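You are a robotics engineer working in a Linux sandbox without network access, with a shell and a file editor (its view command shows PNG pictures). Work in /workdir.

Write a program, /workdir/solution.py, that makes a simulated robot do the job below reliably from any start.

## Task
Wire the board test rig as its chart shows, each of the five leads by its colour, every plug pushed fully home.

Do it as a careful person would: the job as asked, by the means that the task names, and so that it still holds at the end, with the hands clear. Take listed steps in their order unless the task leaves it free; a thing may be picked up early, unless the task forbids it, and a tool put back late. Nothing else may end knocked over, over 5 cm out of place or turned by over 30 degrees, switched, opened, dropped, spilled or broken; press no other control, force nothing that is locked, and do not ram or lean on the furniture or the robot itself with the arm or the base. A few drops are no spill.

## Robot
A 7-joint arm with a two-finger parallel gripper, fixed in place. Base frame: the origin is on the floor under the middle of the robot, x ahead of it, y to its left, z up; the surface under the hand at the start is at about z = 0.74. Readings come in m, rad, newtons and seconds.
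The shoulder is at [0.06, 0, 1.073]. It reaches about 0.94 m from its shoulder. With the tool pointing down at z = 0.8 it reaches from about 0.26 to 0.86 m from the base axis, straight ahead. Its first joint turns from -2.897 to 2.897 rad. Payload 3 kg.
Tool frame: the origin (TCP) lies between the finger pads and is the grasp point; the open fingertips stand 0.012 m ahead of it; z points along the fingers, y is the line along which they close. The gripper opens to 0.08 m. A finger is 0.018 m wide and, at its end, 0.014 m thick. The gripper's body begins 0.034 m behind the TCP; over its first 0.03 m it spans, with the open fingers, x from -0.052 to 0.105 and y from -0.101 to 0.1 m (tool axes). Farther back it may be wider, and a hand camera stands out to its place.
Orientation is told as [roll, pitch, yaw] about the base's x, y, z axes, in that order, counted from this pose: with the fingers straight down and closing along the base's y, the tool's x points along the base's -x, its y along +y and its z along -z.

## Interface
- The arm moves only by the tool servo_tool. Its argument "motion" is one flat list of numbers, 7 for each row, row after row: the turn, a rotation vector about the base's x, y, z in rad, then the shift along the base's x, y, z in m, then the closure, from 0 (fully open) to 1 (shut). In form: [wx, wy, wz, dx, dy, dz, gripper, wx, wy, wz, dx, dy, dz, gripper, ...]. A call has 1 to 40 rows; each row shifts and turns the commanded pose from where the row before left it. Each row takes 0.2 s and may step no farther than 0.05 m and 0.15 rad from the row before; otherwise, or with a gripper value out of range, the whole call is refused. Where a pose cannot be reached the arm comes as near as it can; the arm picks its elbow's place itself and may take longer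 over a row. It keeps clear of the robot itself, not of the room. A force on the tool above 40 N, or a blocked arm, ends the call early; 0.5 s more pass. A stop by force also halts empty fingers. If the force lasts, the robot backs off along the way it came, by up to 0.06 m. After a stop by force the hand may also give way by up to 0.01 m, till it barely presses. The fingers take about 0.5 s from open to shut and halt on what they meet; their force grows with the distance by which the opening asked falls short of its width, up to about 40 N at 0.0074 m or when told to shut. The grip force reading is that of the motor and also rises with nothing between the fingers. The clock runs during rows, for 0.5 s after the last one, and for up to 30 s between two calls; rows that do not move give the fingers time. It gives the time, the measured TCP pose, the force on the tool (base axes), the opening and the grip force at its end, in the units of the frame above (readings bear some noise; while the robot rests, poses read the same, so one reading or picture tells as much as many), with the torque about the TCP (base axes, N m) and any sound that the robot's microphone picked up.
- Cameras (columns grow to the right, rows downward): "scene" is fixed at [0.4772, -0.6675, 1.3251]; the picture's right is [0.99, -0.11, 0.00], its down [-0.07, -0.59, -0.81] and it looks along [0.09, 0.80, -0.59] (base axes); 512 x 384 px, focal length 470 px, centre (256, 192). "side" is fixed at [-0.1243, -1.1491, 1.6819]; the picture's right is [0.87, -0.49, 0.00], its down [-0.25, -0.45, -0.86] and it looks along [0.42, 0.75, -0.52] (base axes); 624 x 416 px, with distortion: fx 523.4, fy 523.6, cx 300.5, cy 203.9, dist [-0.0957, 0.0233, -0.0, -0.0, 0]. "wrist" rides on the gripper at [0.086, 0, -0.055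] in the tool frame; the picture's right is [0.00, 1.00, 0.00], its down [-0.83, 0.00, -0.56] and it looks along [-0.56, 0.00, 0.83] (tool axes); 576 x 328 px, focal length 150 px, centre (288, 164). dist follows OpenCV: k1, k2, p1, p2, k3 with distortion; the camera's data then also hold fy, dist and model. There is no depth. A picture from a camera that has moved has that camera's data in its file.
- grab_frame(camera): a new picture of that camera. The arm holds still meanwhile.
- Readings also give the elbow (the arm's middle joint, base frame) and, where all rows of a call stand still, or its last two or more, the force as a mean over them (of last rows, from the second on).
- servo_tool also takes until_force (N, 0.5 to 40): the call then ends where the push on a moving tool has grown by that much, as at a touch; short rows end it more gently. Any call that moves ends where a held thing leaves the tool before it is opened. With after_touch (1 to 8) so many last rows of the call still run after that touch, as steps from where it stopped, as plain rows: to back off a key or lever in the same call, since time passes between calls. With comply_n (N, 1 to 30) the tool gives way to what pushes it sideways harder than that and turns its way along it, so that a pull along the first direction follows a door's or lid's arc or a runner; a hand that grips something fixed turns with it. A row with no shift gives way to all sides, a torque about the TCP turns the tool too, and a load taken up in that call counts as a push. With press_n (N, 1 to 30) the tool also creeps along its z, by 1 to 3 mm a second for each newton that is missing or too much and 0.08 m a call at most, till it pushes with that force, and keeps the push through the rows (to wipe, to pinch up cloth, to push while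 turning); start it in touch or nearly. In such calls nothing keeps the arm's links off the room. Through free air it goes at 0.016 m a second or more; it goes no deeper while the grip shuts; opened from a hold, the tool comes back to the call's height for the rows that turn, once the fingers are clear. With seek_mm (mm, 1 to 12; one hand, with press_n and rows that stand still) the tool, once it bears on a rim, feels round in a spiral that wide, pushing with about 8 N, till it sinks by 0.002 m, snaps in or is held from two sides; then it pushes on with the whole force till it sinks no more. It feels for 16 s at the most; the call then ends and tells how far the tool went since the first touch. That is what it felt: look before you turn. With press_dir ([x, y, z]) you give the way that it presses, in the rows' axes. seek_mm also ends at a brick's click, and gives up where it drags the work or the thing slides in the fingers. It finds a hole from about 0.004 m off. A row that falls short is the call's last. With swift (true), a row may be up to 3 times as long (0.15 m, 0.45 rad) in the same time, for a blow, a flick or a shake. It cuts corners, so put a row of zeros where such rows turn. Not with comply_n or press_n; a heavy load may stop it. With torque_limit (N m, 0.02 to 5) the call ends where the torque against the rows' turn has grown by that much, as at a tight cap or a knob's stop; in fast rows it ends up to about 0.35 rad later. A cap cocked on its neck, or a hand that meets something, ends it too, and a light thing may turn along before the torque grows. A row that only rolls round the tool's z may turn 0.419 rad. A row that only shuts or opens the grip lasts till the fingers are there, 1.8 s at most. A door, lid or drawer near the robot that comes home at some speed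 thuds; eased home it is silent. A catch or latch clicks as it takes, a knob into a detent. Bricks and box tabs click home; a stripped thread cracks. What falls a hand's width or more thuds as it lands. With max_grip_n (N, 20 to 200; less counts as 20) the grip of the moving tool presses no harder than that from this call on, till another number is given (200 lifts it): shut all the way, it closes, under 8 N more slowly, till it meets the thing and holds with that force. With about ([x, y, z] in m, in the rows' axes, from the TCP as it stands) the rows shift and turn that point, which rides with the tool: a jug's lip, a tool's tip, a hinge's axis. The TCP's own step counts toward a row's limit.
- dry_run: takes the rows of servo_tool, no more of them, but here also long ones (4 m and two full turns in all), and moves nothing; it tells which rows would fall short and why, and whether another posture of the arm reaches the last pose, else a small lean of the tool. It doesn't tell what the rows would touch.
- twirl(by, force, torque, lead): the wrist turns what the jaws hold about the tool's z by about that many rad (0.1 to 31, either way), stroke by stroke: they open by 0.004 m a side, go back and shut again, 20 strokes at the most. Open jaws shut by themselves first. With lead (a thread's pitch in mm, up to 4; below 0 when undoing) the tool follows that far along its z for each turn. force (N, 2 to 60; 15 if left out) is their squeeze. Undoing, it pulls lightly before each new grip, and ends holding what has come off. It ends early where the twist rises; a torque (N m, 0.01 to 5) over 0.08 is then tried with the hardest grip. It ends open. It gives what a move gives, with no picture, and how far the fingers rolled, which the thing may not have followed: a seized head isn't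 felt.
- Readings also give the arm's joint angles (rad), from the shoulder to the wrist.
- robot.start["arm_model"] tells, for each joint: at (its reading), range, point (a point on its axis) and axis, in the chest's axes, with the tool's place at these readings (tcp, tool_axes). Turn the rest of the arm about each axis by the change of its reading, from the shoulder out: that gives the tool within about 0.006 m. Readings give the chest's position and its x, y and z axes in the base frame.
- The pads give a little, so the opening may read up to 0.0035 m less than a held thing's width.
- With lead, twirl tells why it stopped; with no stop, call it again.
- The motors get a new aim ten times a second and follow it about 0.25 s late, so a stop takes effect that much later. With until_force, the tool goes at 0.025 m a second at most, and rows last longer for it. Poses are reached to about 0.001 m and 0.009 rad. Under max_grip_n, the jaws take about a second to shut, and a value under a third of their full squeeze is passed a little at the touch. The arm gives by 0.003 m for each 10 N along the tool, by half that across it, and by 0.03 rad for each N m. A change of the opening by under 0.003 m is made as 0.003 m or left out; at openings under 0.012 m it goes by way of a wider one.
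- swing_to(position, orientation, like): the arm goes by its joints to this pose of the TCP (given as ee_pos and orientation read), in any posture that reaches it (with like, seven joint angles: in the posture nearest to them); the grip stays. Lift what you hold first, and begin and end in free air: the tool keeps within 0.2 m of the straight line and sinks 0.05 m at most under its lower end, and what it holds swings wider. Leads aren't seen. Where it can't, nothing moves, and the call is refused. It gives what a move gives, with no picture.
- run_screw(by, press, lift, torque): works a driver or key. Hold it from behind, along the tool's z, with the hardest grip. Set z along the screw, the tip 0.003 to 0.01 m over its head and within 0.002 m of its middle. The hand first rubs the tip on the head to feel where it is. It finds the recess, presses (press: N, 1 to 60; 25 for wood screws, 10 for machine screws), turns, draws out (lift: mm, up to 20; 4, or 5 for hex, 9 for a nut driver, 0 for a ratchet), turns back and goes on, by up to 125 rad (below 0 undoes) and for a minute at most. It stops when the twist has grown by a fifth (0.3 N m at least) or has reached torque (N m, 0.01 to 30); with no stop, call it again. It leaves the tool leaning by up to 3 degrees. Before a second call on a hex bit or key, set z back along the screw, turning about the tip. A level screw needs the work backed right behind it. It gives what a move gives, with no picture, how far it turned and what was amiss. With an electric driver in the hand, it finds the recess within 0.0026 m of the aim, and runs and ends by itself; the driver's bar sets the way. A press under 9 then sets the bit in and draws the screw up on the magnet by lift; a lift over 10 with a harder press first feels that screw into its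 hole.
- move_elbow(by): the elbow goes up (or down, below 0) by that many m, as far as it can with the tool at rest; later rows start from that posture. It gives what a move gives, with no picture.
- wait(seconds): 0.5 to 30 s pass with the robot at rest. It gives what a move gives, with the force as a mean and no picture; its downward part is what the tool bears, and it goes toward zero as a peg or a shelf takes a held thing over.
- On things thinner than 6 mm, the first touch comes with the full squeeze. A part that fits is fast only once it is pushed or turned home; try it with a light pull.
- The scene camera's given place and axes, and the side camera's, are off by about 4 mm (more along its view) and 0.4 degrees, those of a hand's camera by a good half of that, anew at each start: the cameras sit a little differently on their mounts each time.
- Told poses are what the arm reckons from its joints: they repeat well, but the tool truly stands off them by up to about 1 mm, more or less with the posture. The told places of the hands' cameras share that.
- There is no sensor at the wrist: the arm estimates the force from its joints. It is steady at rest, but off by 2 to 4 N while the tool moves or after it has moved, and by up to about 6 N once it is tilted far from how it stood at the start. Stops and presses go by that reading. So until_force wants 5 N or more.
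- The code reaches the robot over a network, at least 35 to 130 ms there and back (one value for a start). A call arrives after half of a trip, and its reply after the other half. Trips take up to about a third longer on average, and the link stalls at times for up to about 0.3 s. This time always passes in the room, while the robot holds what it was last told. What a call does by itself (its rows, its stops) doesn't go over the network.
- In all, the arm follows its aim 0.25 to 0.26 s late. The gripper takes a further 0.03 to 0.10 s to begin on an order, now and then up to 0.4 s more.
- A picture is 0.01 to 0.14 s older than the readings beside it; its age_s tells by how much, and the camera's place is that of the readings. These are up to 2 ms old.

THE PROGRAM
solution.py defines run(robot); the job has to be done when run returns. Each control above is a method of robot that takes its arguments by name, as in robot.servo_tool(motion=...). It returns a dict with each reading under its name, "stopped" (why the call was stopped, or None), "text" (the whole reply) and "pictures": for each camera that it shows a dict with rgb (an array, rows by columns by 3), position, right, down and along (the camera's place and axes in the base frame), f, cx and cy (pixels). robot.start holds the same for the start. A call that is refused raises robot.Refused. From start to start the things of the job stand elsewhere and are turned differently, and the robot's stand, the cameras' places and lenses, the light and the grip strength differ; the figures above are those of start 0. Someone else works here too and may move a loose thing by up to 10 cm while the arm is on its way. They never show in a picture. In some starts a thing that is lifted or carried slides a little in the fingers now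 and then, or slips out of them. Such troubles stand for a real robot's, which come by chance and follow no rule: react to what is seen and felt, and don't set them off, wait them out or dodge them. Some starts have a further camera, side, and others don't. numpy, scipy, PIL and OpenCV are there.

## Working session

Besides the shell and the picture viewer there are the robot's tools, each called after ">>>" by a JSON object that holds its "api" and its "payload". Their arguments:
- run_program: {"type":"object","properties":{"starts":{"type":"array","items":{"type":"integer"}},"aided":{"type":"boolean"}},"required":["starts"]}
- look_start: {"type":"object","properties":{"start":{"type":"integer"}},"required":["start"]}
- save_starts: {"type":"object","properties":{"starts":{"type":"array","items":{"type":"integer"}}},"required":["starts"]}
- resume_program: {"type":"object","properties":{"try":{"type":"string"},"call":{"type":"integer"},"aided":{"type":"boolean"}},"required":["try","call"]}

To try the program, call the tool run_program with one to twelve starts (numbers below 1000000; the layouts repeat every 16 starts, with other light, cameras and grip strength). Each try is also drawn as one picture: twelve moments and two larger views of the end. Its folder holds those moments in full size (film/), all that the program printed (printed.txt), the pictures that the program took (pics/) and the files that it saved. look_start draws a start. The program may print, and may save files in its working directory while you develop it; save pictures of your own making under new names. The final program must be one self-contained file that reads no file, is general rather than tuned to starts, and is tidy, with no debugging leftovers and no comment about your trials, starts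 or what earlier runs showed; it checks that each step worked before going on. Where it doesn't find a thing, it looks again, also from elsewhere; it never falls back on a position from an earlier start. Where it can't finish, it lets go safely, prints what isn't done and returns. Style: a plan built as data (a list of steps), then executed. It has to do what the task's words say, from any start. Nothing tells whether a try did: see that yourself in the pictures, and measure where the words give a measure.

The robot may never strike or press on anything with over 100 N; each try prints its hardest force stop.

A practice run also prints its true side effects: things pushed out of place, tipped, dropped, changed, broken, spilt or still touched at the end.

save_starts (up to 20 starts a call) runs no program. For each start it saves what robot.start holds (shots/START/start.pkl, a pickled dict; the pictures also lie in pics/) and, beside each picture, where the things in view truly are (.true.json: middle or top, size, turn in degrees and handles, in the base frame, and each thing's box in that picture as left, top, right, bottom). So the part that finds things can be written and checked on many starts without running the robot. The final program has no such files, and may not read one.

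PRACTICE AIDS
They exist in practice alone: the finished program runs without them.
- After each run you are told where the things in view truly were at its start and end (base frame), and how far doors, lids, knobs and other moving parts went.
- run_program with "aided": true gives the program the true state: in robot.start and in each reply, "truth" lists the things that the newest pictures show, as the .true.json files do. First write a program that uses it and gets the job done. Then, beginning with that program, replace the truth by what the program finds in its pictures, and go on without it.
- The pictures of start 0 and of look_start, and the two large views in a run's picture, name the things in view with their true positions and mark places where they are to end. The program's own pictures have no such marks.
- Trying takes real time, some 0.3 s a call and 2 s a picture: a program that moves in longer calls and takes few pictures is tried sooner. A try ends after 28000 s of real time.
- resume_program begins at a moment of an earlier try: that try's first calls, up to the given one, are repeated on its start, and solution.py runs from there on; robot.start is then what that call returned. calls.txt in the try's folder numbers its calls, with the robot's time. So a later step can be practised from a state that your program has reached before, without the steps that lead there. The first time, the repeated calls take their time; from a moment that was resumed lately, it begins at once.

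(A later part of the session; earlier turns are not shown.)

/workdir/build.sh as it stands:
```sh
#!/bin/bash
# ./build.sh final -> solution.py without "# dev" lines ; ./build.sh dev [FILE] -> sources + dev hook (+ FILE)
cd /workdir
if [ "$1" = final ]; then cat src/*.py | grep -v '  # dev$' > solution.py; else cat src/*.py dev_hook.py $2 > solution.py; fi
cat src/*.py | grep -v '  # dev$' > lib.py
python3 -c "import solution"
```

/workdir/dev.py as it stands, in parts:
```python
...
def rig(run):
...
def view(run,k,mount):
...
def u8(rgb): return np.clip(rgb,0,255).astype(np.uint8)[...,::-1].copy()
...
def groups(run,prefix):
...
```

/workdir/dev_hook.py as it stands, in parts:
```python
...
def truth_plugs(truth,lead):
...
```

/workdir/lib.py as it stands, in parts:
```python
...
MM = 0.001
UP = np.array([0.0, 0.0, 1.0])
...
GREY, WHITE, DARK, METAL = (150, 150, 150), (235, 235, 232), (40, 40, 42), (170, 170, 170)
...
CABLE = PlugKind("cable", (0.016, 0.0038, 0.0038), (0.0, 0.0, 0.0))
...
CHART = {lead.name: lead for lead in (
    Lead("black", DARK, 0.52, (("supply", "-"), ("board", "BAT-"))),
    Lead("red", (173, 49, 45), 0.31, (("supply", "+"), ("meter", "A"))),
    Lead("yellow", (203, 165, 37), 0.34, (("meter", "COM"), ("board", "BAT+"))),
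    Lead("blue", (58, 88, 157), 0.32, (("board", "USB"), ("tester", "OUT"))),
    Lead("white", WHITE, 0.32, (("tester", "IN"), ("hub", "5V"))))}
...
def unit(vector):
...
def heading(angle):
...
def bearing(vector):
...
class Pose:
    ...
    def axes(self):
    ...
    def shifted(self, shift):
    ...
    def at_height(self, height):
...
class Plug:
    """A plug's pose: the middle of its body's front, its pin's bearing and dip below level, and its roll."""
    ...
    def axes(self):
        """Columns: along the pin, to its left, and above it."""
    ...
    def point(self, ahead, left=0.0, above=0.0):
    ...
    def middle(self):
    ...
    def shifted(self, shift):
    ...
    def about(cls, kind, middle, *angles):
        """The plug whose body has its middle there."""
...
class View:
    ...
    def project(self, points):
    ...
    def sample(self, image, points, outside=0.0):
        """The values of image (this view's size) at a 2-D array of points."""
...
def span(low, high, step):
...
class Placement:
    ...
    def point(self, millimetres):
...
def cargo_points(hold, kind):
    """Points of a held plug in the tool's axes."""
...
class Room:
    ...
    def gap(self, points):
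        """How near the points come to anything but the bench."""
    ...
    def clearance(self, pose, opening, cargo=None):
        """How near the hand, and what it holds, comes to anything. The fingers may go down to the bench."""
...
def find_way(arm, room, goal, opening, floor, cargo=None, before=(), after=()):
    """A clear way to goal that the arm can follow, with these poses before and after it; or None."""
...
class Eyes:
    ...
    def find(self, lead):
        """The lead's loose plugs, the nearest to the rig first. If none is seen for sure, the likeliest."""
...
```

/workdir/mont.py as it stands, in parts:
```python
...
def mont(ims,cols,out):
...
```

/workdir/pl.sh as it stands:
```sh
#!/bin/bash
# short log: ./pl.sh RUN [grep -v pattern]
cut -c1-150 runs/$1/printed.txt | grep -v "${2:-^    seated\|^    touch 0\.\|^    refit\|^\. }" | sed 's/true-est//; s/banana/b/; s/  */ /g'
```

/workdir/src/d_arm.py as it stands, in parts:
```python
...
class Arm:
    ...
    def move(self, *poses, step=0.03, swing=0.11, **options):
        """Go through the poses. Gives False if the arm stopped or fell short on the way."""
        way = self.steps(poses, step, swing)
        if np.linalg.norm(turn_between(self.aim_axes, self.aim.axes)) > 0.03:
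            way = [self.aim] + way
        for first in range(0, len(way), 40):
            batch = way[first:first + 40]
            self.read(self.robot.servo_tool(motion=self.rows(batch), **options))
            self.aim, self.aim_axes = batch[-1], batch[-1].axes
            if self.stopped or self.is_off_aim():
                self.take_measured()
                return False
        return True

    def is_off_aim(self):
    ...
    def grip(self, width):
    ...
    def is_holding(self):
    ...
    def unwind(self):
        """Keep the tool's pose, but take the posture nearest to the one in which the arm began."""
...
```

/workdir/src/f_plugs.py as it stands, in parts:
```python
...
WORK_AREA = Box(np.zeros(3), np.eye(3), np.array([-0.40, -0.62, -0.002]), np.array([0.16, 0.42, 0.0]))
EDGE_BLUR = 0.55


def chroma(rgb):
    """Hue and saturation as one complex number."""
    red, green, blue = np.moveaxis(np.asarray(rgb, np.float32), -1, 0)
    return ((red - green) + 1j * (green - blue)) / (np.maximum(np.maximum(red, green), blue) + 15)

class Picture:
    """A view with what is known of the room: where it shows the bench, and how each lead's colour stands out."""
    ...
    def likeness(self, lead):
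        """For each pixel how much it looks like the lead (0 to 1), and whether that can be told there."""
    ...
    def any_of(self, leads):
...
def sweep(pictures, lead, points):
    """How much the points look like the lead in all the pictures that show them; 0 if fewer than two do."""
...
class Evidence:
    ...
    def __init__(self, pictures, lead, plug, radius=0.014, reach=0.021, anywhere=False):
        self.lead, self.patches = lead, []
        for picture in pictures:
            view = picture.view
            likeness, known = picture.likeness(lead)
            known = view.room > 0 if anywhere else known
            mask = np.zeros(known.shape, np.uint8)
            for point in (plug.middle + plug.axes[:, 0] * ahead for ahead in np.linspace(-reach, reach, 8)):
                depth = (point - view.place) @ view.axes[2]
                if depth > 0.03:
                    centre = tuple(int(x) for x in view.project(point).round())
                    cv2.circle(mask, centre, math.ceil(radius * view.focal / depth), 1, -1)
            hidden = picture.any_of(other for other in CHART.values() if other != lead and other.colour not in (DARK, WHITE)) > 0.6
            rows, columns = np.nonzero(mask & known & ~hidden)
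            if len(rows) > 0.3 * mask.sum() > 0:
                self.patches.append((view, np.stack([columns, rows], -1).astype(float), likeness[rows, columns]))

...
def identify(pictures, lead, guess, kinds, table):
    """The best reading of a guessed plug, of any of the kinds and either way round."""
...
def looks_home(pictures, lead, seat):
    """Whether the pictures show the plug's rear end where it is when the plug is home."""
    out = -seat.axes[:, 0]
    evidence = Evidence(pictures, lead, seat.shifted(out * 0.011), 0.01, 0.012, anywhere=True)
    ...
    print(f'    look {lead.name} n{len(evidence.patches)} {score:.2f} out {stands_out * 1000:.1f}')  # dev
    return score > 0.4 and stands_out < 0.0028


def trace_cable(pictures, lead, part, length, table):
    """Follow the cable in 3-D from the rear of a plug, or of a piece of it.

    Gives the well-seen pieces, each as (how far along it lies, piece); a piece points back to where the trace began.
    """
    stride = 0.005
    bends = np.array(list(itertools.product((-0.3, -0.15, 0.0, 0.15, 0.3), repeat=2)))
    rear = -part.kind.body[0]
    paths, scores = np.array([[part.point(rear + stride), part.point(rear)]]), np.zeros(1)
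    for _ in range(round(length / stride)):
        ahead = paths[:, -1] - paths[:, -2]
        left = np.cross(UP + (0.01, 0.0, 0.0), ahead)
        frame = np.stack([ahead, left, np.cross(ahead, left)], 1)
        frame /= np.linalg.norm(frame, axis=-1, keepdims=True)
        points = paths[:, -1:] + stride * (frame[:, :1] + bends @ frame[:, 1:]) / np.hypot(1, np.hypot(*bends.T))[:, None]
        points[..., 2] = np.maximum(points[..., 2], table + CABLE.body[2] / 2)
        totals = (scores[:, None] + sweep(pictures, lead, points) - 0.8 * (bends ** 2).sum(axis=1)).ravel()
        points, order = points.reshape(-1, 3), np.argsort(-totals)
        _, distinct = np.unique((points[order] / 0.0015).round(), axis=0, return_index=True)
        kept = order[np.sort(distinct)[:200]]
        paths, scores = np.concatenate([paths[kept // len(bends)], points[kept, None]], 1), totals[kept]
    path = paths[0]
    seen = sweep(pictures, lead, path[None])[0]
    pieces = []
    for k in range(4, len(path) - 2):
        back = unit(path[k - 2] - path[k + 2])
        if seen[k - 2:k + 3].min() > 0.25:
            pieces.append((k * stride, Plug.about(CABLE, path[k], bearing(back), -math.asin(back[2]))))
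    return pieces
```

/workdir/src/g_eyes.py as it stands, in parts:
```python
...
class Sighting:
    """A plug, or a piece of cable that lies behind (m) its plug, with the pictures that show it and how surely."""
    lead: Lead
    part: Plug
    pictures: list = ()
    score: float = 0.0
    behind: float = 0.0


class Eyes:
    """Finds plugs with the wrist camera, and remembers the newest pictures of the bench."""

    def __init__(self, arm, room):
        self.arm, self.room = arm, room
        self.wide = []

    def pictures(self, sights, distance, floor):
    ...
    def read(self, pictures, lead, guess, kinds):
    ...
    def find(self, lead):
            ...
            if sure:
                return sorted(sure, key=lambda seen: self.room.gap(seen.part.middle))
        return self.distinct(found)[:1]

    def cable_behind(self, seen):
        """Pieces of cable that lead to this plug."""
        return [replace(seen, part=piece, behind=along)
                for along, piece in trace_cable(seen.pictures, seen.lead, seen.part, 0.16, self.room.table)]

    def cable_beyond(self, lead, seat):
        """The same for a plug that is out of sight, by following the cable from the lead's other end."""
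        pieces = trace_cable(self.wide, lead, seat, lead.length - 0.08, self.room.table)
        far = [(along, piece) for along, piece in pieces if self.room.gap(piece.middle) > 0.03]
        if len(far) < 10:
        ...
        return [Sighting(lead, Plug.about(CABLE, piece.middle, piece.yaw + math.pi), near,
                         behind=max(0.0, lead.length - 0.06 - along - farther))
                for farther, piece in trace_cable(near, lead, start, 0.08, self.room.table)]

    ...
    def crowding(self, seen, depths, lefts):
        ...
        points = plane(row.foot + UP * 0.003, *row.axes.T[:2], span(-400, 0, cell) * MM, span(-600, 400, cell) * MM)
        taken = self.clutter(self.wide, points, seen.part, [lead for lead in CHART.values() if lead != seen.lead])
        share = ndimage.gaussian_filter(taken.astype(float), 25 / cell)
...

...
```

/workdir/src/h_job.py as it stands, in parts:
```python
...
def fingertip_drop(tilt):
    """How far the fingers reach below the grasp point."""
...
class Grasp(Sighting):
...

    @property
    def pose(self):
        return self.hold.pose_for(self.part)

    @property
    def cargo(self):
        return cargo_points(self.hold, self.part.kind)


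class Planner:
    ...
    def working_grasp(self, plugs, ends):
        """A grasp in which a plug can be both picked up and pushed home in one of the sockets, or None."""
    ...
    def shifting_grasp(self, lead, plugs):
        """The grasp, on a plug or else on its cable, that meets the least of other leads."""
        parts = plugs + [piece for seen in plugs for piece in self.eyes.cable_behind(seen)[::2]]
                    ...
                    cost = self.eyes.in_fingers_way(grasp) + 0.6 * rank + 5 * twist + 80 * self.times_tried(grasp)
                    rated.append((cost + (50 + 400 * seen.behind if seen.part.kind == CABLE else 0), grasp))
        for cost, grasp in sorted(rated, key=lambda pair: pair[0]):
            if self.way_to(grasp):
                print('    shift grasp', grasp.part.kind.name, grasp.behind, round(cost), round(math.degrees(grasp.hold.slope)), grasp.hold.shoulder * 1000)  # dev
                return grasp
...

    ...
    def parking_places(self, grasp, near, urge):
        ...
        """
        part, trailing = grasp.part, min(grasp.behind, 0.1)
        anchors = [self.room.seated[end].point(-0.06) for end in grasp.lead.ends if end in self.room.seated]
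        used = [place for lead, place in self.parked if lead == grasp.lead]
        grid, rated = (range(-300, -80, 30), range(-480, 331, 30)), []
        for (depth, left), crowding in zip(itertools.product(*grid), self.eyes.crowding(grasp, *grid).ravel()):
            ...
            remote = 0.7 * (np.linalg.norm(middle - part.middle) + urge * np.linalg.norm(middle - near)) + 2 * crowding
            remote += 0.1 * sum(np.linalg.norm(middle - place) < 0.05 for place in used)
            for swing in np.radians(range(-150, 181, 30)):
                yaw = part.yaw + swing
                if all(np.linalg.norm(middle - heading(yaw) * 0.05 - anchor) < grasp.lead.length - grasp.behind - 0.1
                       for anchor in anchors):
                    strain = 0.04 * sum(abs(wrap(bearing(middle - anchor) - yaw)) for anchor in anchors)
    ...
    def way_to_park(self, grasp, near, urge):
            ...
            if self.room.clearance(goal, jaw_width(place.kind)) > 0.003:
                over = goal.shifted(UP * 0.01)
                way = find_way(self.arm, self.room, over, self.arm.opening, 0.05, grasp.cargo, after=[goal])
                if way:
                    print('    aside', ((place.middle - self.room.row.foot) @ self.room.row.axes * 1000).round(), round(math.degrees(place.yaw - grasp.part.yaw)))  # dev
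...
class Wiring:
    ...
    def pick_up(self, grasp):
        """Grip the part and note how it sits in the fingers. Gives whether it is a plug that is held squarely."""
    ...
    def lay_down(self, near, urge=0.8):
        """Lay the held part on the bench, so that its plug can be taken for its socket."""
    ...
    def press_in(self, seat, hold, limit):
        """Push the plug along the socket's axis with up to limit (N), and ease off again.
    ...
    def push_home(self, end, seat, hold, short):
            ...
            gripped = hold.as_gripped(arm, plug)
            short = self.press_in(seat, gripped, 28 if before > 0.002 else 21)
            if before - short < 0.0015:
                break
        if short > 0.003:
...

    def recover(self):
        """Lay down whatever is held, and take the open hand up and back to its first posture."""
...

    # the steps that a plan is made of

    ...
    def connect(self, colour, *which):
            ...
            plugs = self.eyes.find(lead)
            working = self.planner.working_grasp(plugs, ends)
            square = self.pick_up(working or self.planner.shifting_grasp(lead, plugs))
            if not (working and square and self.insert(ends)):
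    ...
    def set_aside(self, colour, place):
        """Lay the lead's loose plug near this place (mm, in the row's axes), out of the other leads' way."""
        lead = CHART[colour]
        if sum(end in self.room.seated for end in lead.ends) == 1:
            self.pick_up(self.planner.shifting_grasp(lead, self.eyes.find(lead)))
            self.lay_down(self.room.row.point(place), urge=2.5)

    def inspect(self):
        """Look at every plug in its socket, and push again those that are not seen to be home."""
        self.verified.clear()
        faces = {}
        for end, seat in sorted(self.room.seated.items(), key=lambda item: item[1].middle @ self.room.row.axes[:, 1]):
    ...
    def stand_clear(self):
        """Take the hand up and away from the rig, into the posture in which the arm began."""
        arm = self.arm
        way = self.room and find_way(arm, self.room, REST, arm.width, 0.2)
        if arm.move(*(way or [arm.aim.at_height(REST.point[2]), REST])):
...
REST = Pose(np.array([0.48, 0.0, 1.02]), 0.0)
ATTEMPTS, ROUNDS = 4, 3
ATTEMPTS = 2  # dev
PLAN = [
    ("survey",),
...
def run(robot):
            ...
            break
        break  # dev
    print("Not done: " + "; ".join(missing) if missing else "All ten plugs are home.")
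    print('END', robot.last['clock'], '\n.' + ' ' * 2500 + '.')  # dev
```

View /workdir/v/m.png

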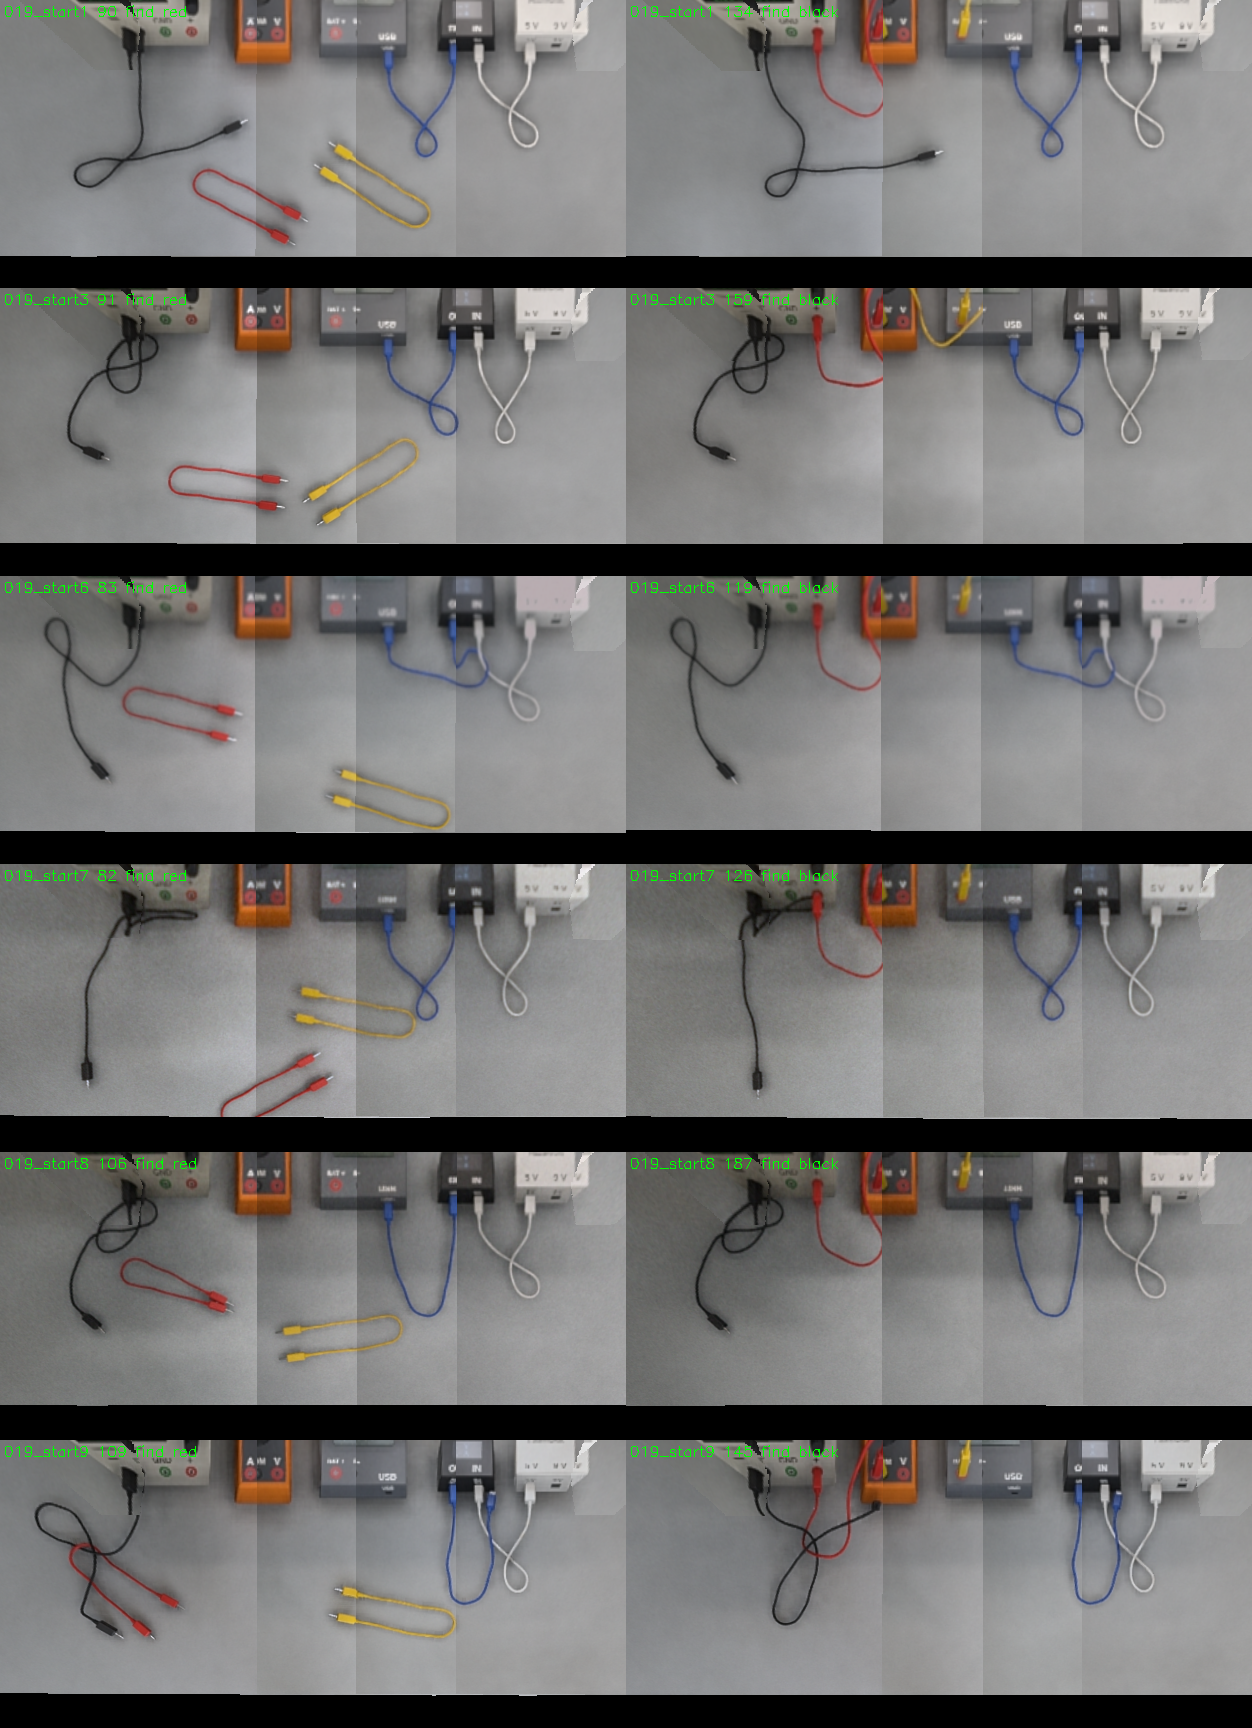

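```bash
cd /workdir && python3 show.py 019_start7 list | tr '|' '\n' | tail -8 | tr '\n' '|'; python3 show.py 019_start7 2 2 90 146 145 43 ; ./pl.sh 019_start1 '^    seated\|^    touch 0\.\|^\. \|try \|hover\|push\|look' | head -24;  ./pl.sh 019_start1 '^    seated\|^    touch 0\.\|^\. \|try \|hover\|push\|look' | grep -A12 'black 0 1'
```

```text
 133 hover black 1044 | 134 hand black 1085 | 135 check hub 1112 | 137 check tester 1122 | 139 check board 1132 | 143 check meter 1151 | 145 check supply 1160 | survey 0.0
RIG [0.5134 0.4994 0.7401] 45.0
connect black 0 92.0
 find 0.91 b [-73, -53, 5] y-71 d0 r0 #25 [1.3, -0.3, 0.5] yaw -0 dip 0
 find 0.86 b [-33, -39, 5] y-71 d0 r0 #25 [0.8, -0.6, 0.5] yaw -0 dip 0
 shift grasp b 0.0 1 0 [14. 0. 7.65]
 grip 0.0109 43.6
 aside [-150. 0. 6.] 0
 find 0.92 b [-151, -3, 5] y-68 d0 r0 #33 [1.3, -0.1, 0.5] yaw 0 dip 2
 find 0.87 b [-33, -39, 5] y-71 d0 r0 #36 [1.0, -0.7, 0.5] yaw -0 dip 0
 grip 0.0112 44.2
 in hand 0.0112 - sw -0 b [-29, 187, 26] y-0 d0 r0 #38 [1.0, 0.2, 0.8] yaw -1 dip 1
set_aside black (-150, 290, 0) 264.2
 find 0.89 b [-43, -13, 5] y-74 d0 r0 #45 [1.3, -0.6, 0.5] yaw -0 dip 0
 shift grasp cable 0.15 134 0 [8. 0. 7.1]
 grip 0.0026 43.8
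 aside [-180. 180. 2.] 30
connect blue 0 1 330.5
 find 0.96 small [-41, -319, 4] y79 d0 r0 #52 [0.9, -0.3, 0.4] yaw -1 dip 0
 find 0.96 wide [-83, -311, 4] y79 d0 r0 #52 [-0.2, -0.6, -0.1] yaw 0 dip 0
 grip 0.0122 43.6
 in hand 0.0122 USB sw -0 small [-25, -202, 13] y-0 d-0 r0 #54 [0.0, 0.2, 1.1] yaw 0 dip 0
 find 0.96 wide [-63, -128, 4] y35 d0 r0 #61 [-0.1, 0.0, -0.1] yaw 0 dip 0
 grip 0.015 43.6
connect black 0 1 1091.4
 find 0.91 b [-105, 50, 5] y-65 d0 r0 #132 [0.7, -0.7, 0.5] yaw -0 dip 0
 touch 3.7
 grip 0.0109 43.7
 aside [-150. -60. 6.] 0
 find 0.91 b [-150, -60, 5] y-75 d0 r0 #140 [1.6, 0.0, 0.5] yaw -0 dip 0
 grip 0.0112 44.2
 in hand 0.0112 BAT- sw -0 b [26, -151, 71] y180 d90 r0 #142 [1.6, 0.2, 1.3] yaw 0 dip 90
inspect 1252.8
stand_clear 1313.5
All ten plugs are home.
END 1322.6 
```

View /workdir/v/m.png

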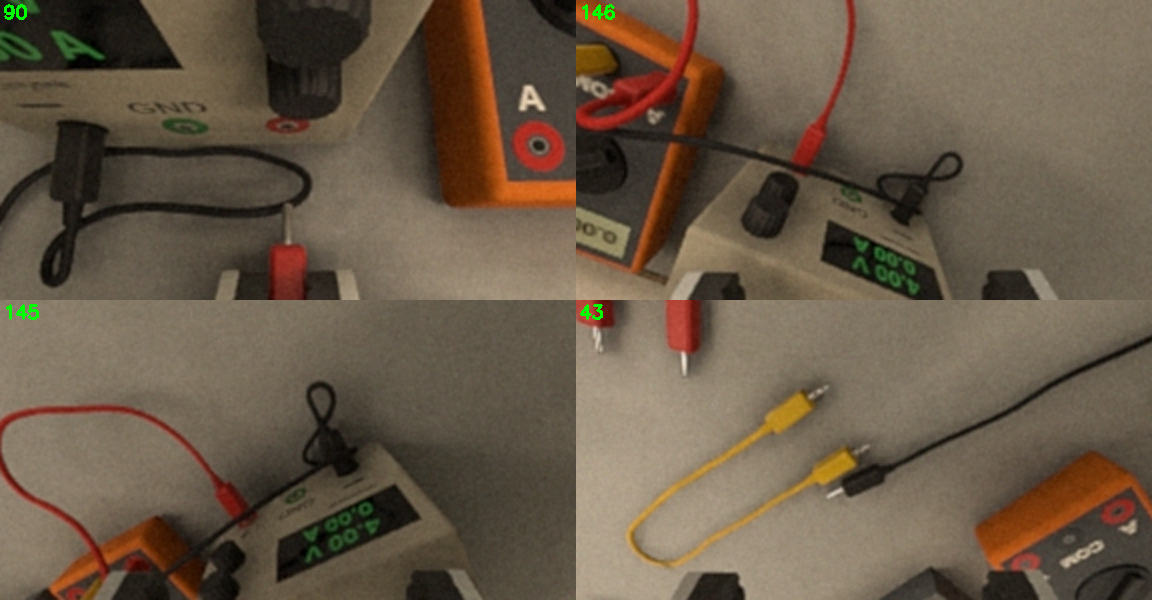

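```bash
cd /workdir && cat > ed.py <<'E'
def sub(path,*pairs):
    s=open(path).read()
    for a,b in pairs:
        assert s.count(a)==1,(path,a,s.count(a))
        s=s.replace(a,b)
    open(path,'w').write(s)
def cut(path,a,b):
    s=open(path).read(); i=s.index(a); j=s.index(b,i) if b else len(s); return s[i:j]
E
python3 - <<'E'
from ed import *
p='src/f_plugs.py'
sub(p,(cut(p,'def trace_cable',None),'''def trace_cable(pictures, lead, part, length, table):
    """Follow the cable in 3-D from the rear of a plug, or of a piece of it. Gives points a STRIDE apart."""
    bends = np.array(list(itertools.product((-0.3, -0.15, 0.0, 0.15, 0.3), repeat=2)))
    steps = np.column_stack([np.ones(len(bends)), bends])
    steps *= STRIDE / np.linalg.norm(steps, axis=1, keepdims=True)
    rear = -part.kind.body[0]
    paths, scores = np.array([[part.point(rear + STRIDE), part.point(rear)]]), np.zeros(1)
    for _ in range(round(length / STRIDE)):
        ahead = paths[:, -1] - paths[:, -2]
        left = np.cross(UP + (0.01, 0.0, 0.0), ahead)
        frame = np.stack([ahead, left, np.cross(ahead, left)], 1)
        points = paths[:, -1:] + steps @ (frame / np.linalg.norm(frame, axis=-1, keepdims=True))
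        points[..., 2] = np.maximum(points[..., 2], table + CABLE.body[2] / 2)
        totals = (scores[:, None] + sweep(pictures, lead, points) - 0.8 * (bends ** 2).sum(axis=1)).ravel()
        points, order = points.reshape(-1, 3), np.argsort(-totals)
        _, distinct = np.unique((points[order] / 0.0015).round(), axis=0, return_index=True)
        kept = order[np.sort(distinct)[:200]]
        paths, scores = np.concatenate([paths[kept // len(bends)], points[kept, None]], 1), totals[kept]
    return paths[0, 1:]


def cable_pieces(pictures, lead, path):
    """The well-seen pieces of a traced cable, each as (how far along it lies, piece); they point back along it."""
    seen = sweep(pictures, lead, path[None])[0]
    backs = {k: unit(path[k - 2] - path[k + 2]) for k in range(3, len(path) - 2) if seen[k - 2:k + 3].min() > 0.25}
    return [(k * STRIDE, Plug.about(CABLE, path[k], bearing(back), -math.asin(back[2]))) for k, back in backs.items()]


def covered_length(pictures, lead, plug, path):
    """How far behind the plug's shoulder another lead last lies across it or its cable's end; 0 if none does."""
    corners = np.vstack([plug.shoulder, path])
    lengths = np.concatenate([[0.0], plug.kind.body[0] + STRIDE * np.arange(len(path))])
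    marks = span(0.002, 0.13, MM)
    points = np.stack([np.interp(marks, lengths, axis) for axis in corners.T], -1)[None]
    lasts = []
    for picture in pictures:
        own = picture.view.sample(picture.likeness(lead)[0], points)[0]
        other = picture.view.sample(picture.any_of(all_but(lead)), points)[0]
        lasts.append(marks[(other > 0.6) & (own < 0.45)].max(initial=0.0))
    return float(np.median(lasts))
'''),
("EDGE_BLUR = 0.55\n","EDGE_BLUR = 0.55\nSTRIDE = 0.005\n\n\ndef all_but(lead):\n    return [other for other in CHART.values() if other != lead]\n"),
("picture.any_of(other for other in CHART.values() if other != lead and other.colour not in (DARK, WHITE)) > 0.6","picture.any_of(other for other in all_but(lead) if other.colour not in (DARK, WHITE)) > 0.6"),
("stands_out < 0.0028","stands_out < 0.0018"))
p='src/g_eyes.py'
sub(p,
(cut(p,'    """A plug, or a piece of cable that lies behind','class Eyes'),'''    """A plug, or a piece of cable that lies behind (m) its plug, with the pictures that show it and how surely.

    Covered tells how much of the lead's end (m) would have to be drawn out from under another lead.
    """
    lead: Lead
    part: Plug
    pictures: list = ()
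    score: float = 0.0
    behind: float = 0.0
    covered: float = 0.0


'''),
('''                return sorted(sure, key=lambda seen: self.room.gap(seen.part.middle))
        return self.distinct(found)[:1]
''','''                break
        plugs = sorted(sure or self.distinct(found)[:1], key=lambda seen: self.room.gap(seen.part.middle))
        return [replace(seen, covered=covered_length(seen.pictures, lead, seen.part, self.trace(seen)))
                for seen in plugs]

    def trace(self, seen, length=0.17):
        return trace_cable(seen.pictures, seen.lead, seen.part, length, self.room.table)
'''),
('''        return [replace(seen, part=piece, behind=along)
                for along, piece in trace_cable(seen.pictures, seen.lead, seen.part, 0.16, self.room.table)]
''','''        return [replace(seen, part=piece, behind=along + seen.part.kind.body[0])
                for along, piece in cable_pieces(seen.pictures, seen.lead, self.trace(seen))]
'''),
("pieces = trace_cable(self.wide, lead, seat, lead.length - 0.08, self.room.table)","pieces = cable_pieces(self.wide, lead, self.trace(Sighting(lead, seat, self.wide), lead.length - 0.08))"),
("behind=max(0.0, lead.length - 0.06 - along - farther))","behind=max(0.03, lead.length - 0.035 - along - farther))"),
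("in trace_cable(near, lead, start, 0.08, self.room.table)]","in cable_pieces(near, lead, self.trace(Sighting(lead, start, near), 0.08))]"),
("[lead for lead in CHART.values() if lead != seen.lead]","all_but(seen.lead)"),
)
E
./build.sh dev
cat > t_cov.py <<'E'
from dev import *
import sys
from multiprocessing import Pool
def job(a):
    run,ks,name=a; lead=CHART[name]
    room,mount=rig(run); vs=[view(run,k,mount) for k in ks]
    pics=[Picture(v,room) for v in vs]; out=[]
    for t in truth_plugs(vs[-1].d['truth'],lead):
        if room.gap(t.middle)<0.016 and t.middle[2]>0.75 or np.linalg.norm(t.middle-vs[1].place)>0.23: continue
        p=identify(pics,lead,t,[t.kind],room.table)
        path=trace_cable(pics,lead,p,0.17,room.table); c=covered_length(pics,lead,p,path)
        v=vs[1]; cc=v.project(path[8]); o=np.clip(cc.round().astype(int)-(60,50),0,(456,228)); im=up(u8(v.rgb)[o[1]:o[1]+100,o[0]:o[0]+120],2).copy()
        for q in v.project(path)[::2]: cv2.circle(im,tuple(((q-o+0.5)*2).astype(int).tolist()),1,(0,255,0),-1)
        cv2.putText(im,f"{run[2:3]}{run[9:]} {ks[-1]} {name[:3]} {c*1000:.0f}",(2,12),0,0.45,(0,255,255),1)
        out.append((c,im))
    return out
jobs=[(run,ks[-3:],name) for run in sys.argv[1:] for name,ks in groups(run,'find')]
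with Pool(2) as P: res=sum(P.map(job,jobs),[])
print(len(res),sum(c>0 for c,_ in res))
mont([im for c,im in res if c>0][:25],5,'v/m.png')
E
export OMP_NUM_THREADS=1 OPENBLAS_NUM_THREADS=1; time python3 t_cov.py 019_start{1,3,6,7,8,9} 017_start{2,4,5}
```

```text
155 6
real	0m34.874s
user	1m3.612s
sys	0m0.880s
```

View /workdir/v/m.png

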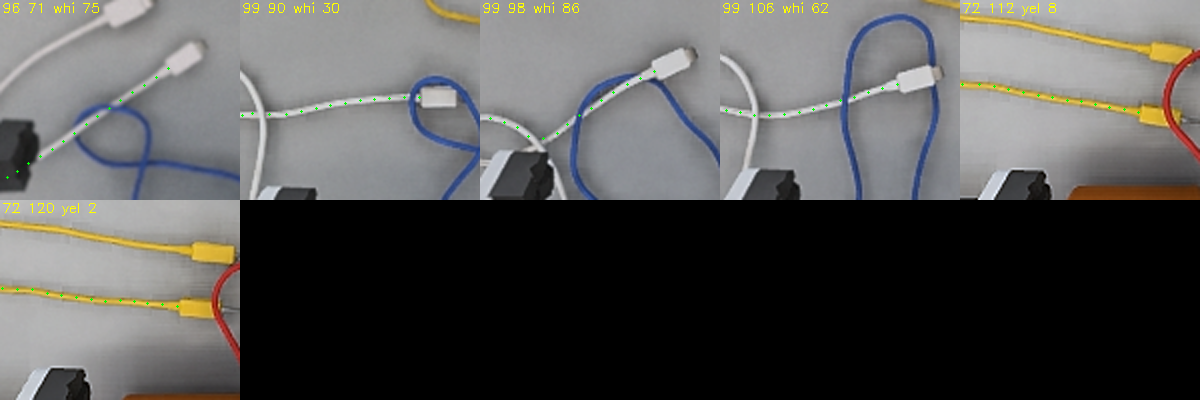

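```bash
cd /workdir && python3 - <<'E'
from ed import *
p='src/h_job.py'
sub(p,
('''    @property
    def cargo(self):
        return cargo_points(self.hold, self.part.kind)
''','''    @property
    def cargo(self):
        return cargo_points(self.hold, self.part.kind)

    @property
    def frees(self):
        """Whether the lead's end can be drawn out from under another lead by this grasp."""
        return 0 < self.covered < self.behind - 0.015
'''),
('''        """The grasp, on a plug or else on its cable, that meets the least of other leads."""''',
'''        """The grasp, on a plug or else on its cable, that meets the least of other leads and lifts none of them."""'''),
('''                    rated.append((cost + (50 + 400 * seen.behind if seen.part.kind == CABLE else 0), grasp))
''','''                    cost += 200 * (any(plug.covered for plug in plugs) and not grasp.frees)
                    rated.append((cost + (40 + 400 * seen.behind if seen.part.kind == CABLE else 0), grasp))
'''),
("grasp.part.kind.name, grasp.behind, round(cost)","grasp.part.kind.name, round(grasp.behind, 3), 'cov', round(grasp.covered, 3), round(cost)"),
("part, trailing = grasp.part, min(grasp.behind, 0.1)","part, trailing = grasp.part, np.clip(grasp.behind - 0.015, 0.0, 0.11)"),
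('''            remote += 0.1 * sum(''','''            remote += 2 * grasp.frees * max(0.0, grasp.covered + 0.05 - (part.middle - middle) @ heading(part.yaw))
            remote += 0.1 * sum('''),
("range(-480, 331, 30)","range(-510, 331, 30)"),
("grasp.lead.length - grasp.behind - 0.1\n","grasp.lead.length - max(grasp.behind, 0.025) - 0.075\n"),
('''                over = goal.shifted(UP * 0.01)
                way = find_way(self.arm, self.room, over, self.arm.opening, 0.05, grasp.cargo, after=[goal])
''','''                over, floor = goal.shifted(UP * 0.01), 0.0 if grasp.frees else 0.05
                way = find_way(self.arm, self.room, over, self.arm.opening, floor, grasp.cargo, after=[goal])
'''),
('''            short = self.press_in(seat, gripped, 28 if before > 0.002 else 21)
            if before - short < 0.0015:
''','''            short = self.press_in(seat, gripped, 26)
            if before - short < 0.0008:
'''),
(cut(p,'    def recover','    # the steps'),'''    def back_off(self):
        """Draw the hand a little away from whatever it is near, on the freest way."""
        arm, out = self.arm, -self.room.row.axes[:, 0]

        def freedom(direction):
            return sum(min(0.008, self.room.clearance(arm.aim.shifted(direction * by), arm.width))
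                       for by in (0.01, 0.02, 0.03, 0.04))

        direction = max((-arm.axes[:, 2], UP, unit(UP + out), unit(0.3 * UP + out)), key=freedom)
        arm.move(arm.aim.shifted(direction * 0.04), step=0.008, until_force=12)

    def recover(self):
        """Lay whatever is held back near its place, and take the open hand up and back to its first posture."""
        arm = self.arm
        if self.held and arm.is_holding():
            try:
                self.lay_down(self.held.part.middle)
            except Trouble:
                arm.move(arm.aim.at_height(self.room.table + fingertip_drop(arm.aim.tilt) + 0.004), until_force=8)
        self.held = None
        arm.grip(max(arm.opening + 0.006, 0.016))
        if self.room:
            self.back_off()
        self.stand_clear()

'''),
('''            working = self.planner.working_grasp(plugs, ends)
''','''            free = shifts > 1 or not any(seen.covered for seen in plugs)
            working = self.planner.working_grasp(plugs, ends) if free else None
'''),
(cut(p,'        """Lay the lead\'s loose plug near','    def inspect'),'''        """Lay the lead's loose plug near this place (mm, in the row's axes), out of the other leads' way."""
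        lead, near = CHART[colour], self.room.row.point(place)
        for _ in range(3 if sum(end in self.room.seated for end in lead.ends) == 1 else 0):
            plugs = self.eyes.find(lead)
            if any(np.linalg.norm(seen.part.middle - near) < 0.14 for seen in plugs):
                break
            self.pick_up(self.planner.shifting_grasp(lead, plugs))
            self.lay_down(near, urge=2.5)

'''),
(cut(p,'        way = self.room and find_way','\n\n# -----'),'''        for _ in range(4):
            way = find_way(arm, self.room, REST, arm.width, 0.2) if self.room else [REST]
            if way and arm.move(*way):
                return arm.unwind()
            if self.room:
                self.back_off()
'''),
("ATTEMPTS = 2  # dev\n",""),("        break  # dev\n",""),
)
sub('src/d_arm.py',('''            if self.stopped or self.is_off_aim():
''','''            if self.stopped or self.is_off_aim():
                if not self.stopped: print('    [short]', (self.point - self.aim.point) * 1000, self.force, self.robot.last['joint angles'], self.robot.last['text'][:150])  # dev
'''))
E
./build.sh dev; ./pl.sh 019_start8 '^    seated\|^    touch 0\.\|^\. \|try \|hover\|push\|look' | grep -A40 'connect red 0' | cut -c1-120;  ./pl.sh 019_start3 '^    seated\|^    touch 0\.\|^\. \|try \|hover\|push\|look' | grep -A24 'connect red 1' | cut -c1-120
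```

```text
connect red 0 809.8
 find 0.52 b [-142, 72, 8] y-132 d1 r-33 #112 [2.8, -1.3, -3.9] yaw 24 dip 0
 find 0.52 b [-142, 72, 8] y-132 d1 r-32 #123 [2.6, -1.5, -3.7] yaw 24 dip 0
 shift grasp b 0.0 51 20 [ 0.1481 0. 14.2122]
 grip 0.0 20.2
Trouble in step ('connect', 'red', 0): the fingers closed on nothing
connect red 0 912.2
 find 0.52 b [-142, 72, 9] y-133 d0 r-33 #131 [2.4, -0.9, -4.5] yaw 25 dip 0
 find 0.51 b [-142, 72, 8] y-132 d2 r-33 #142 [2.7, -1.5, -3.4] yaw 24 dip 0
 shift grasp cable 0.07 79 0 [8. 0. 7.1]
 touch -0.1
 grip 0.0032 27.3
 aside [-90. 120. 2.] -90
 find 0.97 b [-161, 93, 6] y-164 d0 r0 #149 [1.1, -0.2, 0.1] yaw 0 dip 0
 find 0.95 b [-153, 152, 6] y151 d0 r0 #149 [0.3, 1.0, 1.1] yaw -1 dip 3
 shift grasp b 0.0 0 180 [-14. 0. 7.65]
 grip 0.0112 26.8
 aside [-240. 150. 6.] 0
 find 0.94 b [-240, 151, 6] y151 d0 r0 #157 [0.6, 1.3, 1.1] yaw -1 dip 3
 find 0.96 b [-242, 100, 6] y-154 d0 r0 #157 [0.8, 0.5, 0.1] yaw -0 dip 0
 touch -0.0
 grip 0.0114 27.2
 in hand 0.0114 + sw -0 b [-31, 111, 26] y-0 d0 r0 #159 [-0.2, -0.2, 0.7] yaw -1 dip 3
connect red 1 1181.1
 find 0.96 b [-203, 77, 6] y-121 d0 r0 #166 [0.9, -0.1, 0.1] yaw 0 dip 0
 touch -0.0
 grip 0.0114 27.0
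 in hand 0.0114 A sw 0 b [17, 29, 80] y-179 d90 r0 #168 [1.1, 0.1, 1.1] yaw 0 dip 89
connect yellow 1 1270.9
 find 0.96 b [-226, -54, 6] y98 d0 r0 #175 [0.3, 0.7, 0.1] yaw 0 dip 0
 find 0.96 b [-184, -48, 6] y98 d0 r0 #175 [0.4, 0.5, 0.1] yaw 0 dip 0
 touch -0.2
 grip 0.0114 27.0
 in hand 0.0114 BAT+ sw -0 b [26, -113, 72] y180 d90 r0 #177 [0.7, -0.4, 0.6] yaw 0 dip 90
connect yellow 0 1355.5
 find 0.97 b [-83, -127, 10] y149 d12 r25 #184 [0.7, 1.1, 0.3] yaw 25 dip 11
 grip 0.0115 27.4
 in hand 0.0114 COM sw 45 b [19, -1, 80] y-135 d90 r0 #186 [0.3, -0.3, 0.7] yaw 91 dip 85
connect black 0 1 1444.9
 find 0.88 b [-171, 272, 6] y-133 d0 r0 #193 [0.6, 0.7, 1.1] yaw 1 dip 0
 touch -0.0
 grip 0.0114 26.8
 in hand 0.0114 BAT- sw -0 b [26, -149, 71] y180 d90 r0 #195 [1.2, 0.1, 1.4] yaw 0 dip 86
inspect 1571.9
stand_clear 1623.7
All ten plugs are home.
END 1630.5 
connect red 1 796.9
 find 0.95 b [-239, -9, 5] y-125 d0 r0 #106 [0.6, 0.5, 0.4] yaw -0 dip 0
 touch -0.0
 grip 0.0113 27.3
 in hand 0.0113 A sw 0 b [17, 30, 79] y-180 d90 r0 #108 [0.4, -0.1, 0.5] yaw -0 dip 90
Trouble in step ('connect', 'red', 1): the arm fell short of its goal
connect red 1 903.0
 find 0.87 b [20, 84, 5] y-41 d0 r0 #123 [1.5, -0.9, 0.4] yaw 1 dip 2
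 shift grasp cable 0.08 93 180 [-8. 0. 7.1]
 grip 0.0029 26.8
 aside [-120. 60. 2.] 60
 find 0.96 b [-126, 128, 5] y53 d0 r0 #130 [0.4, -0.4, 0.4] yaw 0 dip 0
 grip 0.0113 26.4
 in hand 0.0113 A sw 0 b [18, 30, 79] y-180 d90 r0 #132 [0.5, 0.2, 0.7] yaw 1 dip 90
connect yellow 1 1095.9
 find 0.94 b [-262, -109, 5] y121 d0 r0 #139 [0.3, 0.3, 0.4] yaw -0 dip 0
 find 0.94 b [-226, -87, 5] y121 d0 r0 #139 [0.4, 0.3, 0.4] yaw -0 dip 0
 touch -0.0
 grip 0.0113 27.5
 in hand 0.0113 BAT+ sw -0 b [25, -111, 72] y180 d90 r0 #141 [-0.2, -0.0, 0.6] yaw 0 dip 89
connect yellow 0 1180.7
 find 0.96 b [-93, -153, 9] y161 d13 r8 #148 [0.1, 0.3, 1.1] yaw 23 dip 11
 grip 0.0142 27.4
 aside [-210. -60. 6.] 0
 find 0.94 b [-150, -71, 5] y148 d0 r0 #156 [-0.3, 0.7, 1.4] yaw -0 dip 0
 grip 0.0116 27.1
 in hand 0.0113 COM sw 45 b [16, -1, 80] y-135 d90 r0 #158 [-0.3, 0.5, -0.6] yaw 91 dip 88
connect black 0 1 1325.0
 find 0.87 b [-164, 269, 5] y-116 d0 r0 #165 [1.4, 0.9, 1.4] yaw 1 dip 0
 grip 0.0116 26.8
 in hand 0.0113 BAT- sw -0 b [24, -151, 72] y180 d90 r0 #167 [0.9, -0.2, 0.9] yaw -1 dip 86
```

```bash
cd /workdir && ./pl.sh 019_start3 '^    seated\|^\. \|try \|hover' | grep -A9 'connect red 1 796' | cut -c1-170; grep -h push runs/019_start{3,8}/printed.txt | cut -c1-170 | head -50
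```

```text
connect red 1 796.9
 find 0.95 b [-239, -9, 5] y-125 d0 r0 #106 [0.6, 0.5, 0.4] yaw -0 dip 0
 touch -0.0
 grip 0.0113 27.3
 in hand 0.0113 A sw 0 b [17, 30, 79] y-180 d90 r0 #108 [0.4, -0.1, 0.5] yaw -0 dip 90
 push 17.1:0 14.1:1 11.7:3 9.9:5 9.0:7 9.0:7 6.0:7 5.6:10 | side [ 0.1 -0.9] [-1. 0.]
 push 5.7:0 5.7:6 4.7:10 4.3:13 4.3:12 0.1:8 0.1:15 0.1:15 -0.0:19 -0.0:25 -0.1:25 -0.1:25 -0.1:29 | side [-0.1 -0.3] [ 5. 10.]
Trouble in step ('connect', 'red', 1): the arm fell short of its goal
connect red 1 903.0
 find 0.87 b [20, 84, 5] y-41 d0 r0 #123 [1.5, -0.9, 0.4] yaw 1 dip 2
    push 17.7:0 14.6:0 13.6:5 11.0:5 7.5:4 6.1:10 5.3:14 1.0:11 1.0:20 1.0:22 | side [ 0.  -0.8] [-6.  2.]
    push 1.0:0 0.9:7 0.9:14 0.8:19 0.8:23 | side [-0.2  0.2] [-7.  4.]
    push 9.8:0 7.3:2 5.7:7 4.3:11 0.4:8 0.2:16 0.1:23 | side [-0.1 -0.8] [0. 3.]
    push 0.1:0 -0.1:11 -0.4:18 -0.5:22 | side [0.  0.2] [1. 7.]
    push 12.7:0 9.7:0 8.1:4 6.7:10 5.0:13 0.2:7 -0.0:17 -0.1:22 | side [-0.4 -0.6] [0. 5.]
    push 0.0:0 -0.1:6 -0.2:18 -0.3:22 | side [-0.6  0.1] [1. 7.]
    push 13.3:0 10.0:1 8.6:4 6.7:9 5.1:12 0.7:11 0.1:17 0.0:24 | side [-0.5 -0.7] [3. 5.]
    push 0.0:0 -0.1:11 -0.2:18 -0.3:25 | side [-0.5  0.2] [6. 7.]
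    push 10.4:0 7.1:1 5.5:5 4.2:10 2.6:15 -0.5:14 -0.7:23 | side [-0.4 -0.5] [4. 5.]
    push -0.0:0 -0.1:7 -0.2:17 -0.3:21 | side [-0.2  0.3] [3. 6.]
    push 16.9:0 14.7:2 12.6:5 10.8:7 7.8:9 7.0:15 6.0:18 5.7:21 | side [ 0.2 -1.1] [-5.  2.]
    push 5.7:0 5.7:7 5.1:13 1.0:12 0.9:22 0.8:26 0.8:29 | side [0.5 0.4] [-7.  6.]
    push 0.7:0 0.6:9 0.4:14 0.3:22 | side [0.4 0.4] [-6.  5.]
    push 17.1:0 14.1:1 11.7:3 9.9:5 9.0:7 9.0:7 6.0:7 5.6:10 | side [ 0.1 -0.9] [-1.  0.]
    push 5.7:0 5.7:6 4.7:10 4.3:13 4.3:12 0.1:8 0.1:15 0.1:15 -0.0:19 -0.0:25 -0.1:25 -0.1:25 -0.1:29 | side [-0.1 -0.3] [ 5. 10.]
    push 16.0:0 13.3:1 10.8:4 9.2:6 5.9:6 5.0:10 4.0:14 -0.4:11 -0.4:20 -0.4:20 -0.4:22 | side [ 0.3 -0.6] [2. 2.]
    push 0.0:0 0.0:5 -0.1:15 -0.2:20 -0.2:22 | side [0.2 0.2] [2. 1.]
    push 17.0:0 14.5:1 11.6:3 9.7:5 6.2:4 5.2:8 3.8:13 -0.8:10 -0.8:19 -0.8:21 | side [ 0.1 -0.6] [1. 1.]
    push 0.0:0 0.0:8 -0.1:15 -0.1:22 | side [0.1 0.2] [1. 1.]
    push 17.2:0 14.4:0 11.8:1 9.6:3 8.0:7 5.0:6 4.0:11 2.8:15 -1.3:12 -1.3:20 -1.4:22 | side [0.2 0.5] [1. 1.]
    push -0.1:0 -0.1:7 -0.2:13 -0.3:19 -0.3:21 | side [0.2 0.6] [-2.  2.]
    push 17.0:0 14.5:1 14.4:9 14.4:18 14.4:20 14.4:24 | side [-0.2 -0.2] [ 0. -1.]
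    push 16.5:0 14.6:2 14.4:10 14.4:17 14.3:22 | side [-0.5  0.7] [2. 2.]
    push 17.0:0 14.8:1 14.6:7 14.5:15 14.5:22 | side [-0.2  0.5] [1. 0.]
    push 17.2:0 14.3:1 14.2:8 14.2:15 14.2:23 | side [0.3 0.8] [1. 3.]
    push 17.4:0 14.4:4 14.4:10 14.4:18 14.4:23 | side [-0.5  0.6] [1. 0.]
    push 17.1:0 14.3:3 14.1:9 13.9:17 13.9:22 | side [-0.5  0.3] [1. 2.]
    push 16.6:0 14.2:0 12.3:2 9.8:5 7.0:7 6.9:14 5.9:20 5.6:21 5.2:23 | side [0.  0.4] [-0.  4.]
    push 5.2:0 5.1:8 4.5:11 0.3:10 -0.0:15 -0.0:23 -0.1:30 | side [0.  0.3] [0. 1.]
    push -0.0:0 -0.0:4 -0.2:12 -0.2:19 -0.3:24 | side [-0.4  0.3] [1. 2.]
    push 17.1:0 14.3:0 12.1:1 10.1:4 6.9:3 6.0:8 4.8:13 0.6:10 0.6:19 0.5:24 | side [-0.1 -1. ] [-8.  1.]
    push 0.5:0 0.5:5 0.4:14 0.4:20 0.4:24 | side [-0.3  0.3] [-7.  4.]
    push 12.3:0 10.2:-2 7.6:2 6.5:8 4.6:11 0.1:5 -0.2:12 -0.3:24 | side [-0.5  0.3] [4. 8.]
    push -0.0:0 -0.0:7 -0.2:17 -0.3:22 | side [-0.7  0.3] [3. 7.]
    push 9.8:0 7.2:1 4.8:5 3.9:7 2.8:12 -0.9:14 -1.0:20 -1.0:23 | side [-0.3 -0.8] [2. 6.]
    push -0.0:0 -0.1:7 -0.3:16 -0.4:23 | side [-0.2  0.2] [2. 8.]
    push 10.3:0 7.2:2 5.5:7 4.5:11 2.9:15 -0.8:12 -0.8:19 -0.9:22 | side [-0.8 -0.7] [5. 4.]
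    push -0.0:0 -0.1:10 -0.5:17 -0.6:24 | side [-0.4  0.2] [5. 9.]
    push 13.1:0 11.1:-0 8.1:0 6.8:3 5.1:9 0.8:7 -0.1:13 -0.2:19 -0.3:23 | side [-0.6 -0.5] [4. 4.]
    push -0.0:0 -0.1:10 -0.2:17 -0.3:23 | side [-0.5  0.1] [7. 7.]
    push 16.7:0 14.2:-0 11.5:2 9.3:4 6.4:3 6.3:8 5.4:15 4.5:20 4.0:21 | side [-0.1 -0.3] [-4.  6.]
    push 4.0:0 3.9:6 3.5:12 -1.1:11 -1.2:18 -1.3:23 -1.4:29 | side [-0.   0.3] [-5.  5.]
    push -0.0:0 -0.1:8 -0.2:14 -0.3:22 | side [0.4 0.3] [-2.  5.]
    push 16.6:0 13.7:0 11.0:1 9.5:4 6.0:4 5.1:10 3.8:15 -0.2:10 -0.2:18 -0.2:22 | side [ 0.4 -0.1] [-1.  1.]
    push 0.0:0 0.0:7 -0.1:15 -0.1:20 -0.1:22 | side [0.5 0.3] [-1.  2.]
    push 17.1:0 14.6:1 11.3:1 9.8:4 6.1:5 4.9:9 4.0:12 -0.6:9 -0.6:15 -0.7:22 | side [ 0.4 -0.1] [-1.  2.]
    push -0.0:0 -0.0:7 -0.0:14 -0.1:22 | side [0.5 0.3] [-2.  1.]
    push 17.1:0 14.6:-2 12.6:3 10.3:4 8.4:6 5.4:8 5.4:15 4.7:20 4.4:21 | side [ 0.4 -1.4] [ 0. -2.]
    push 4.5:0 4.5:7 3.4:12 0.2:9 -1.2:16 -1.3:22 -1.4:29 | side [0.4 0.5] [-5.  2.]
    push 0.0:0 -0.1:7 -0.2:14 -0.3:20 -0.2:24 | side [0.4 0.2] [-5.  4.]
```

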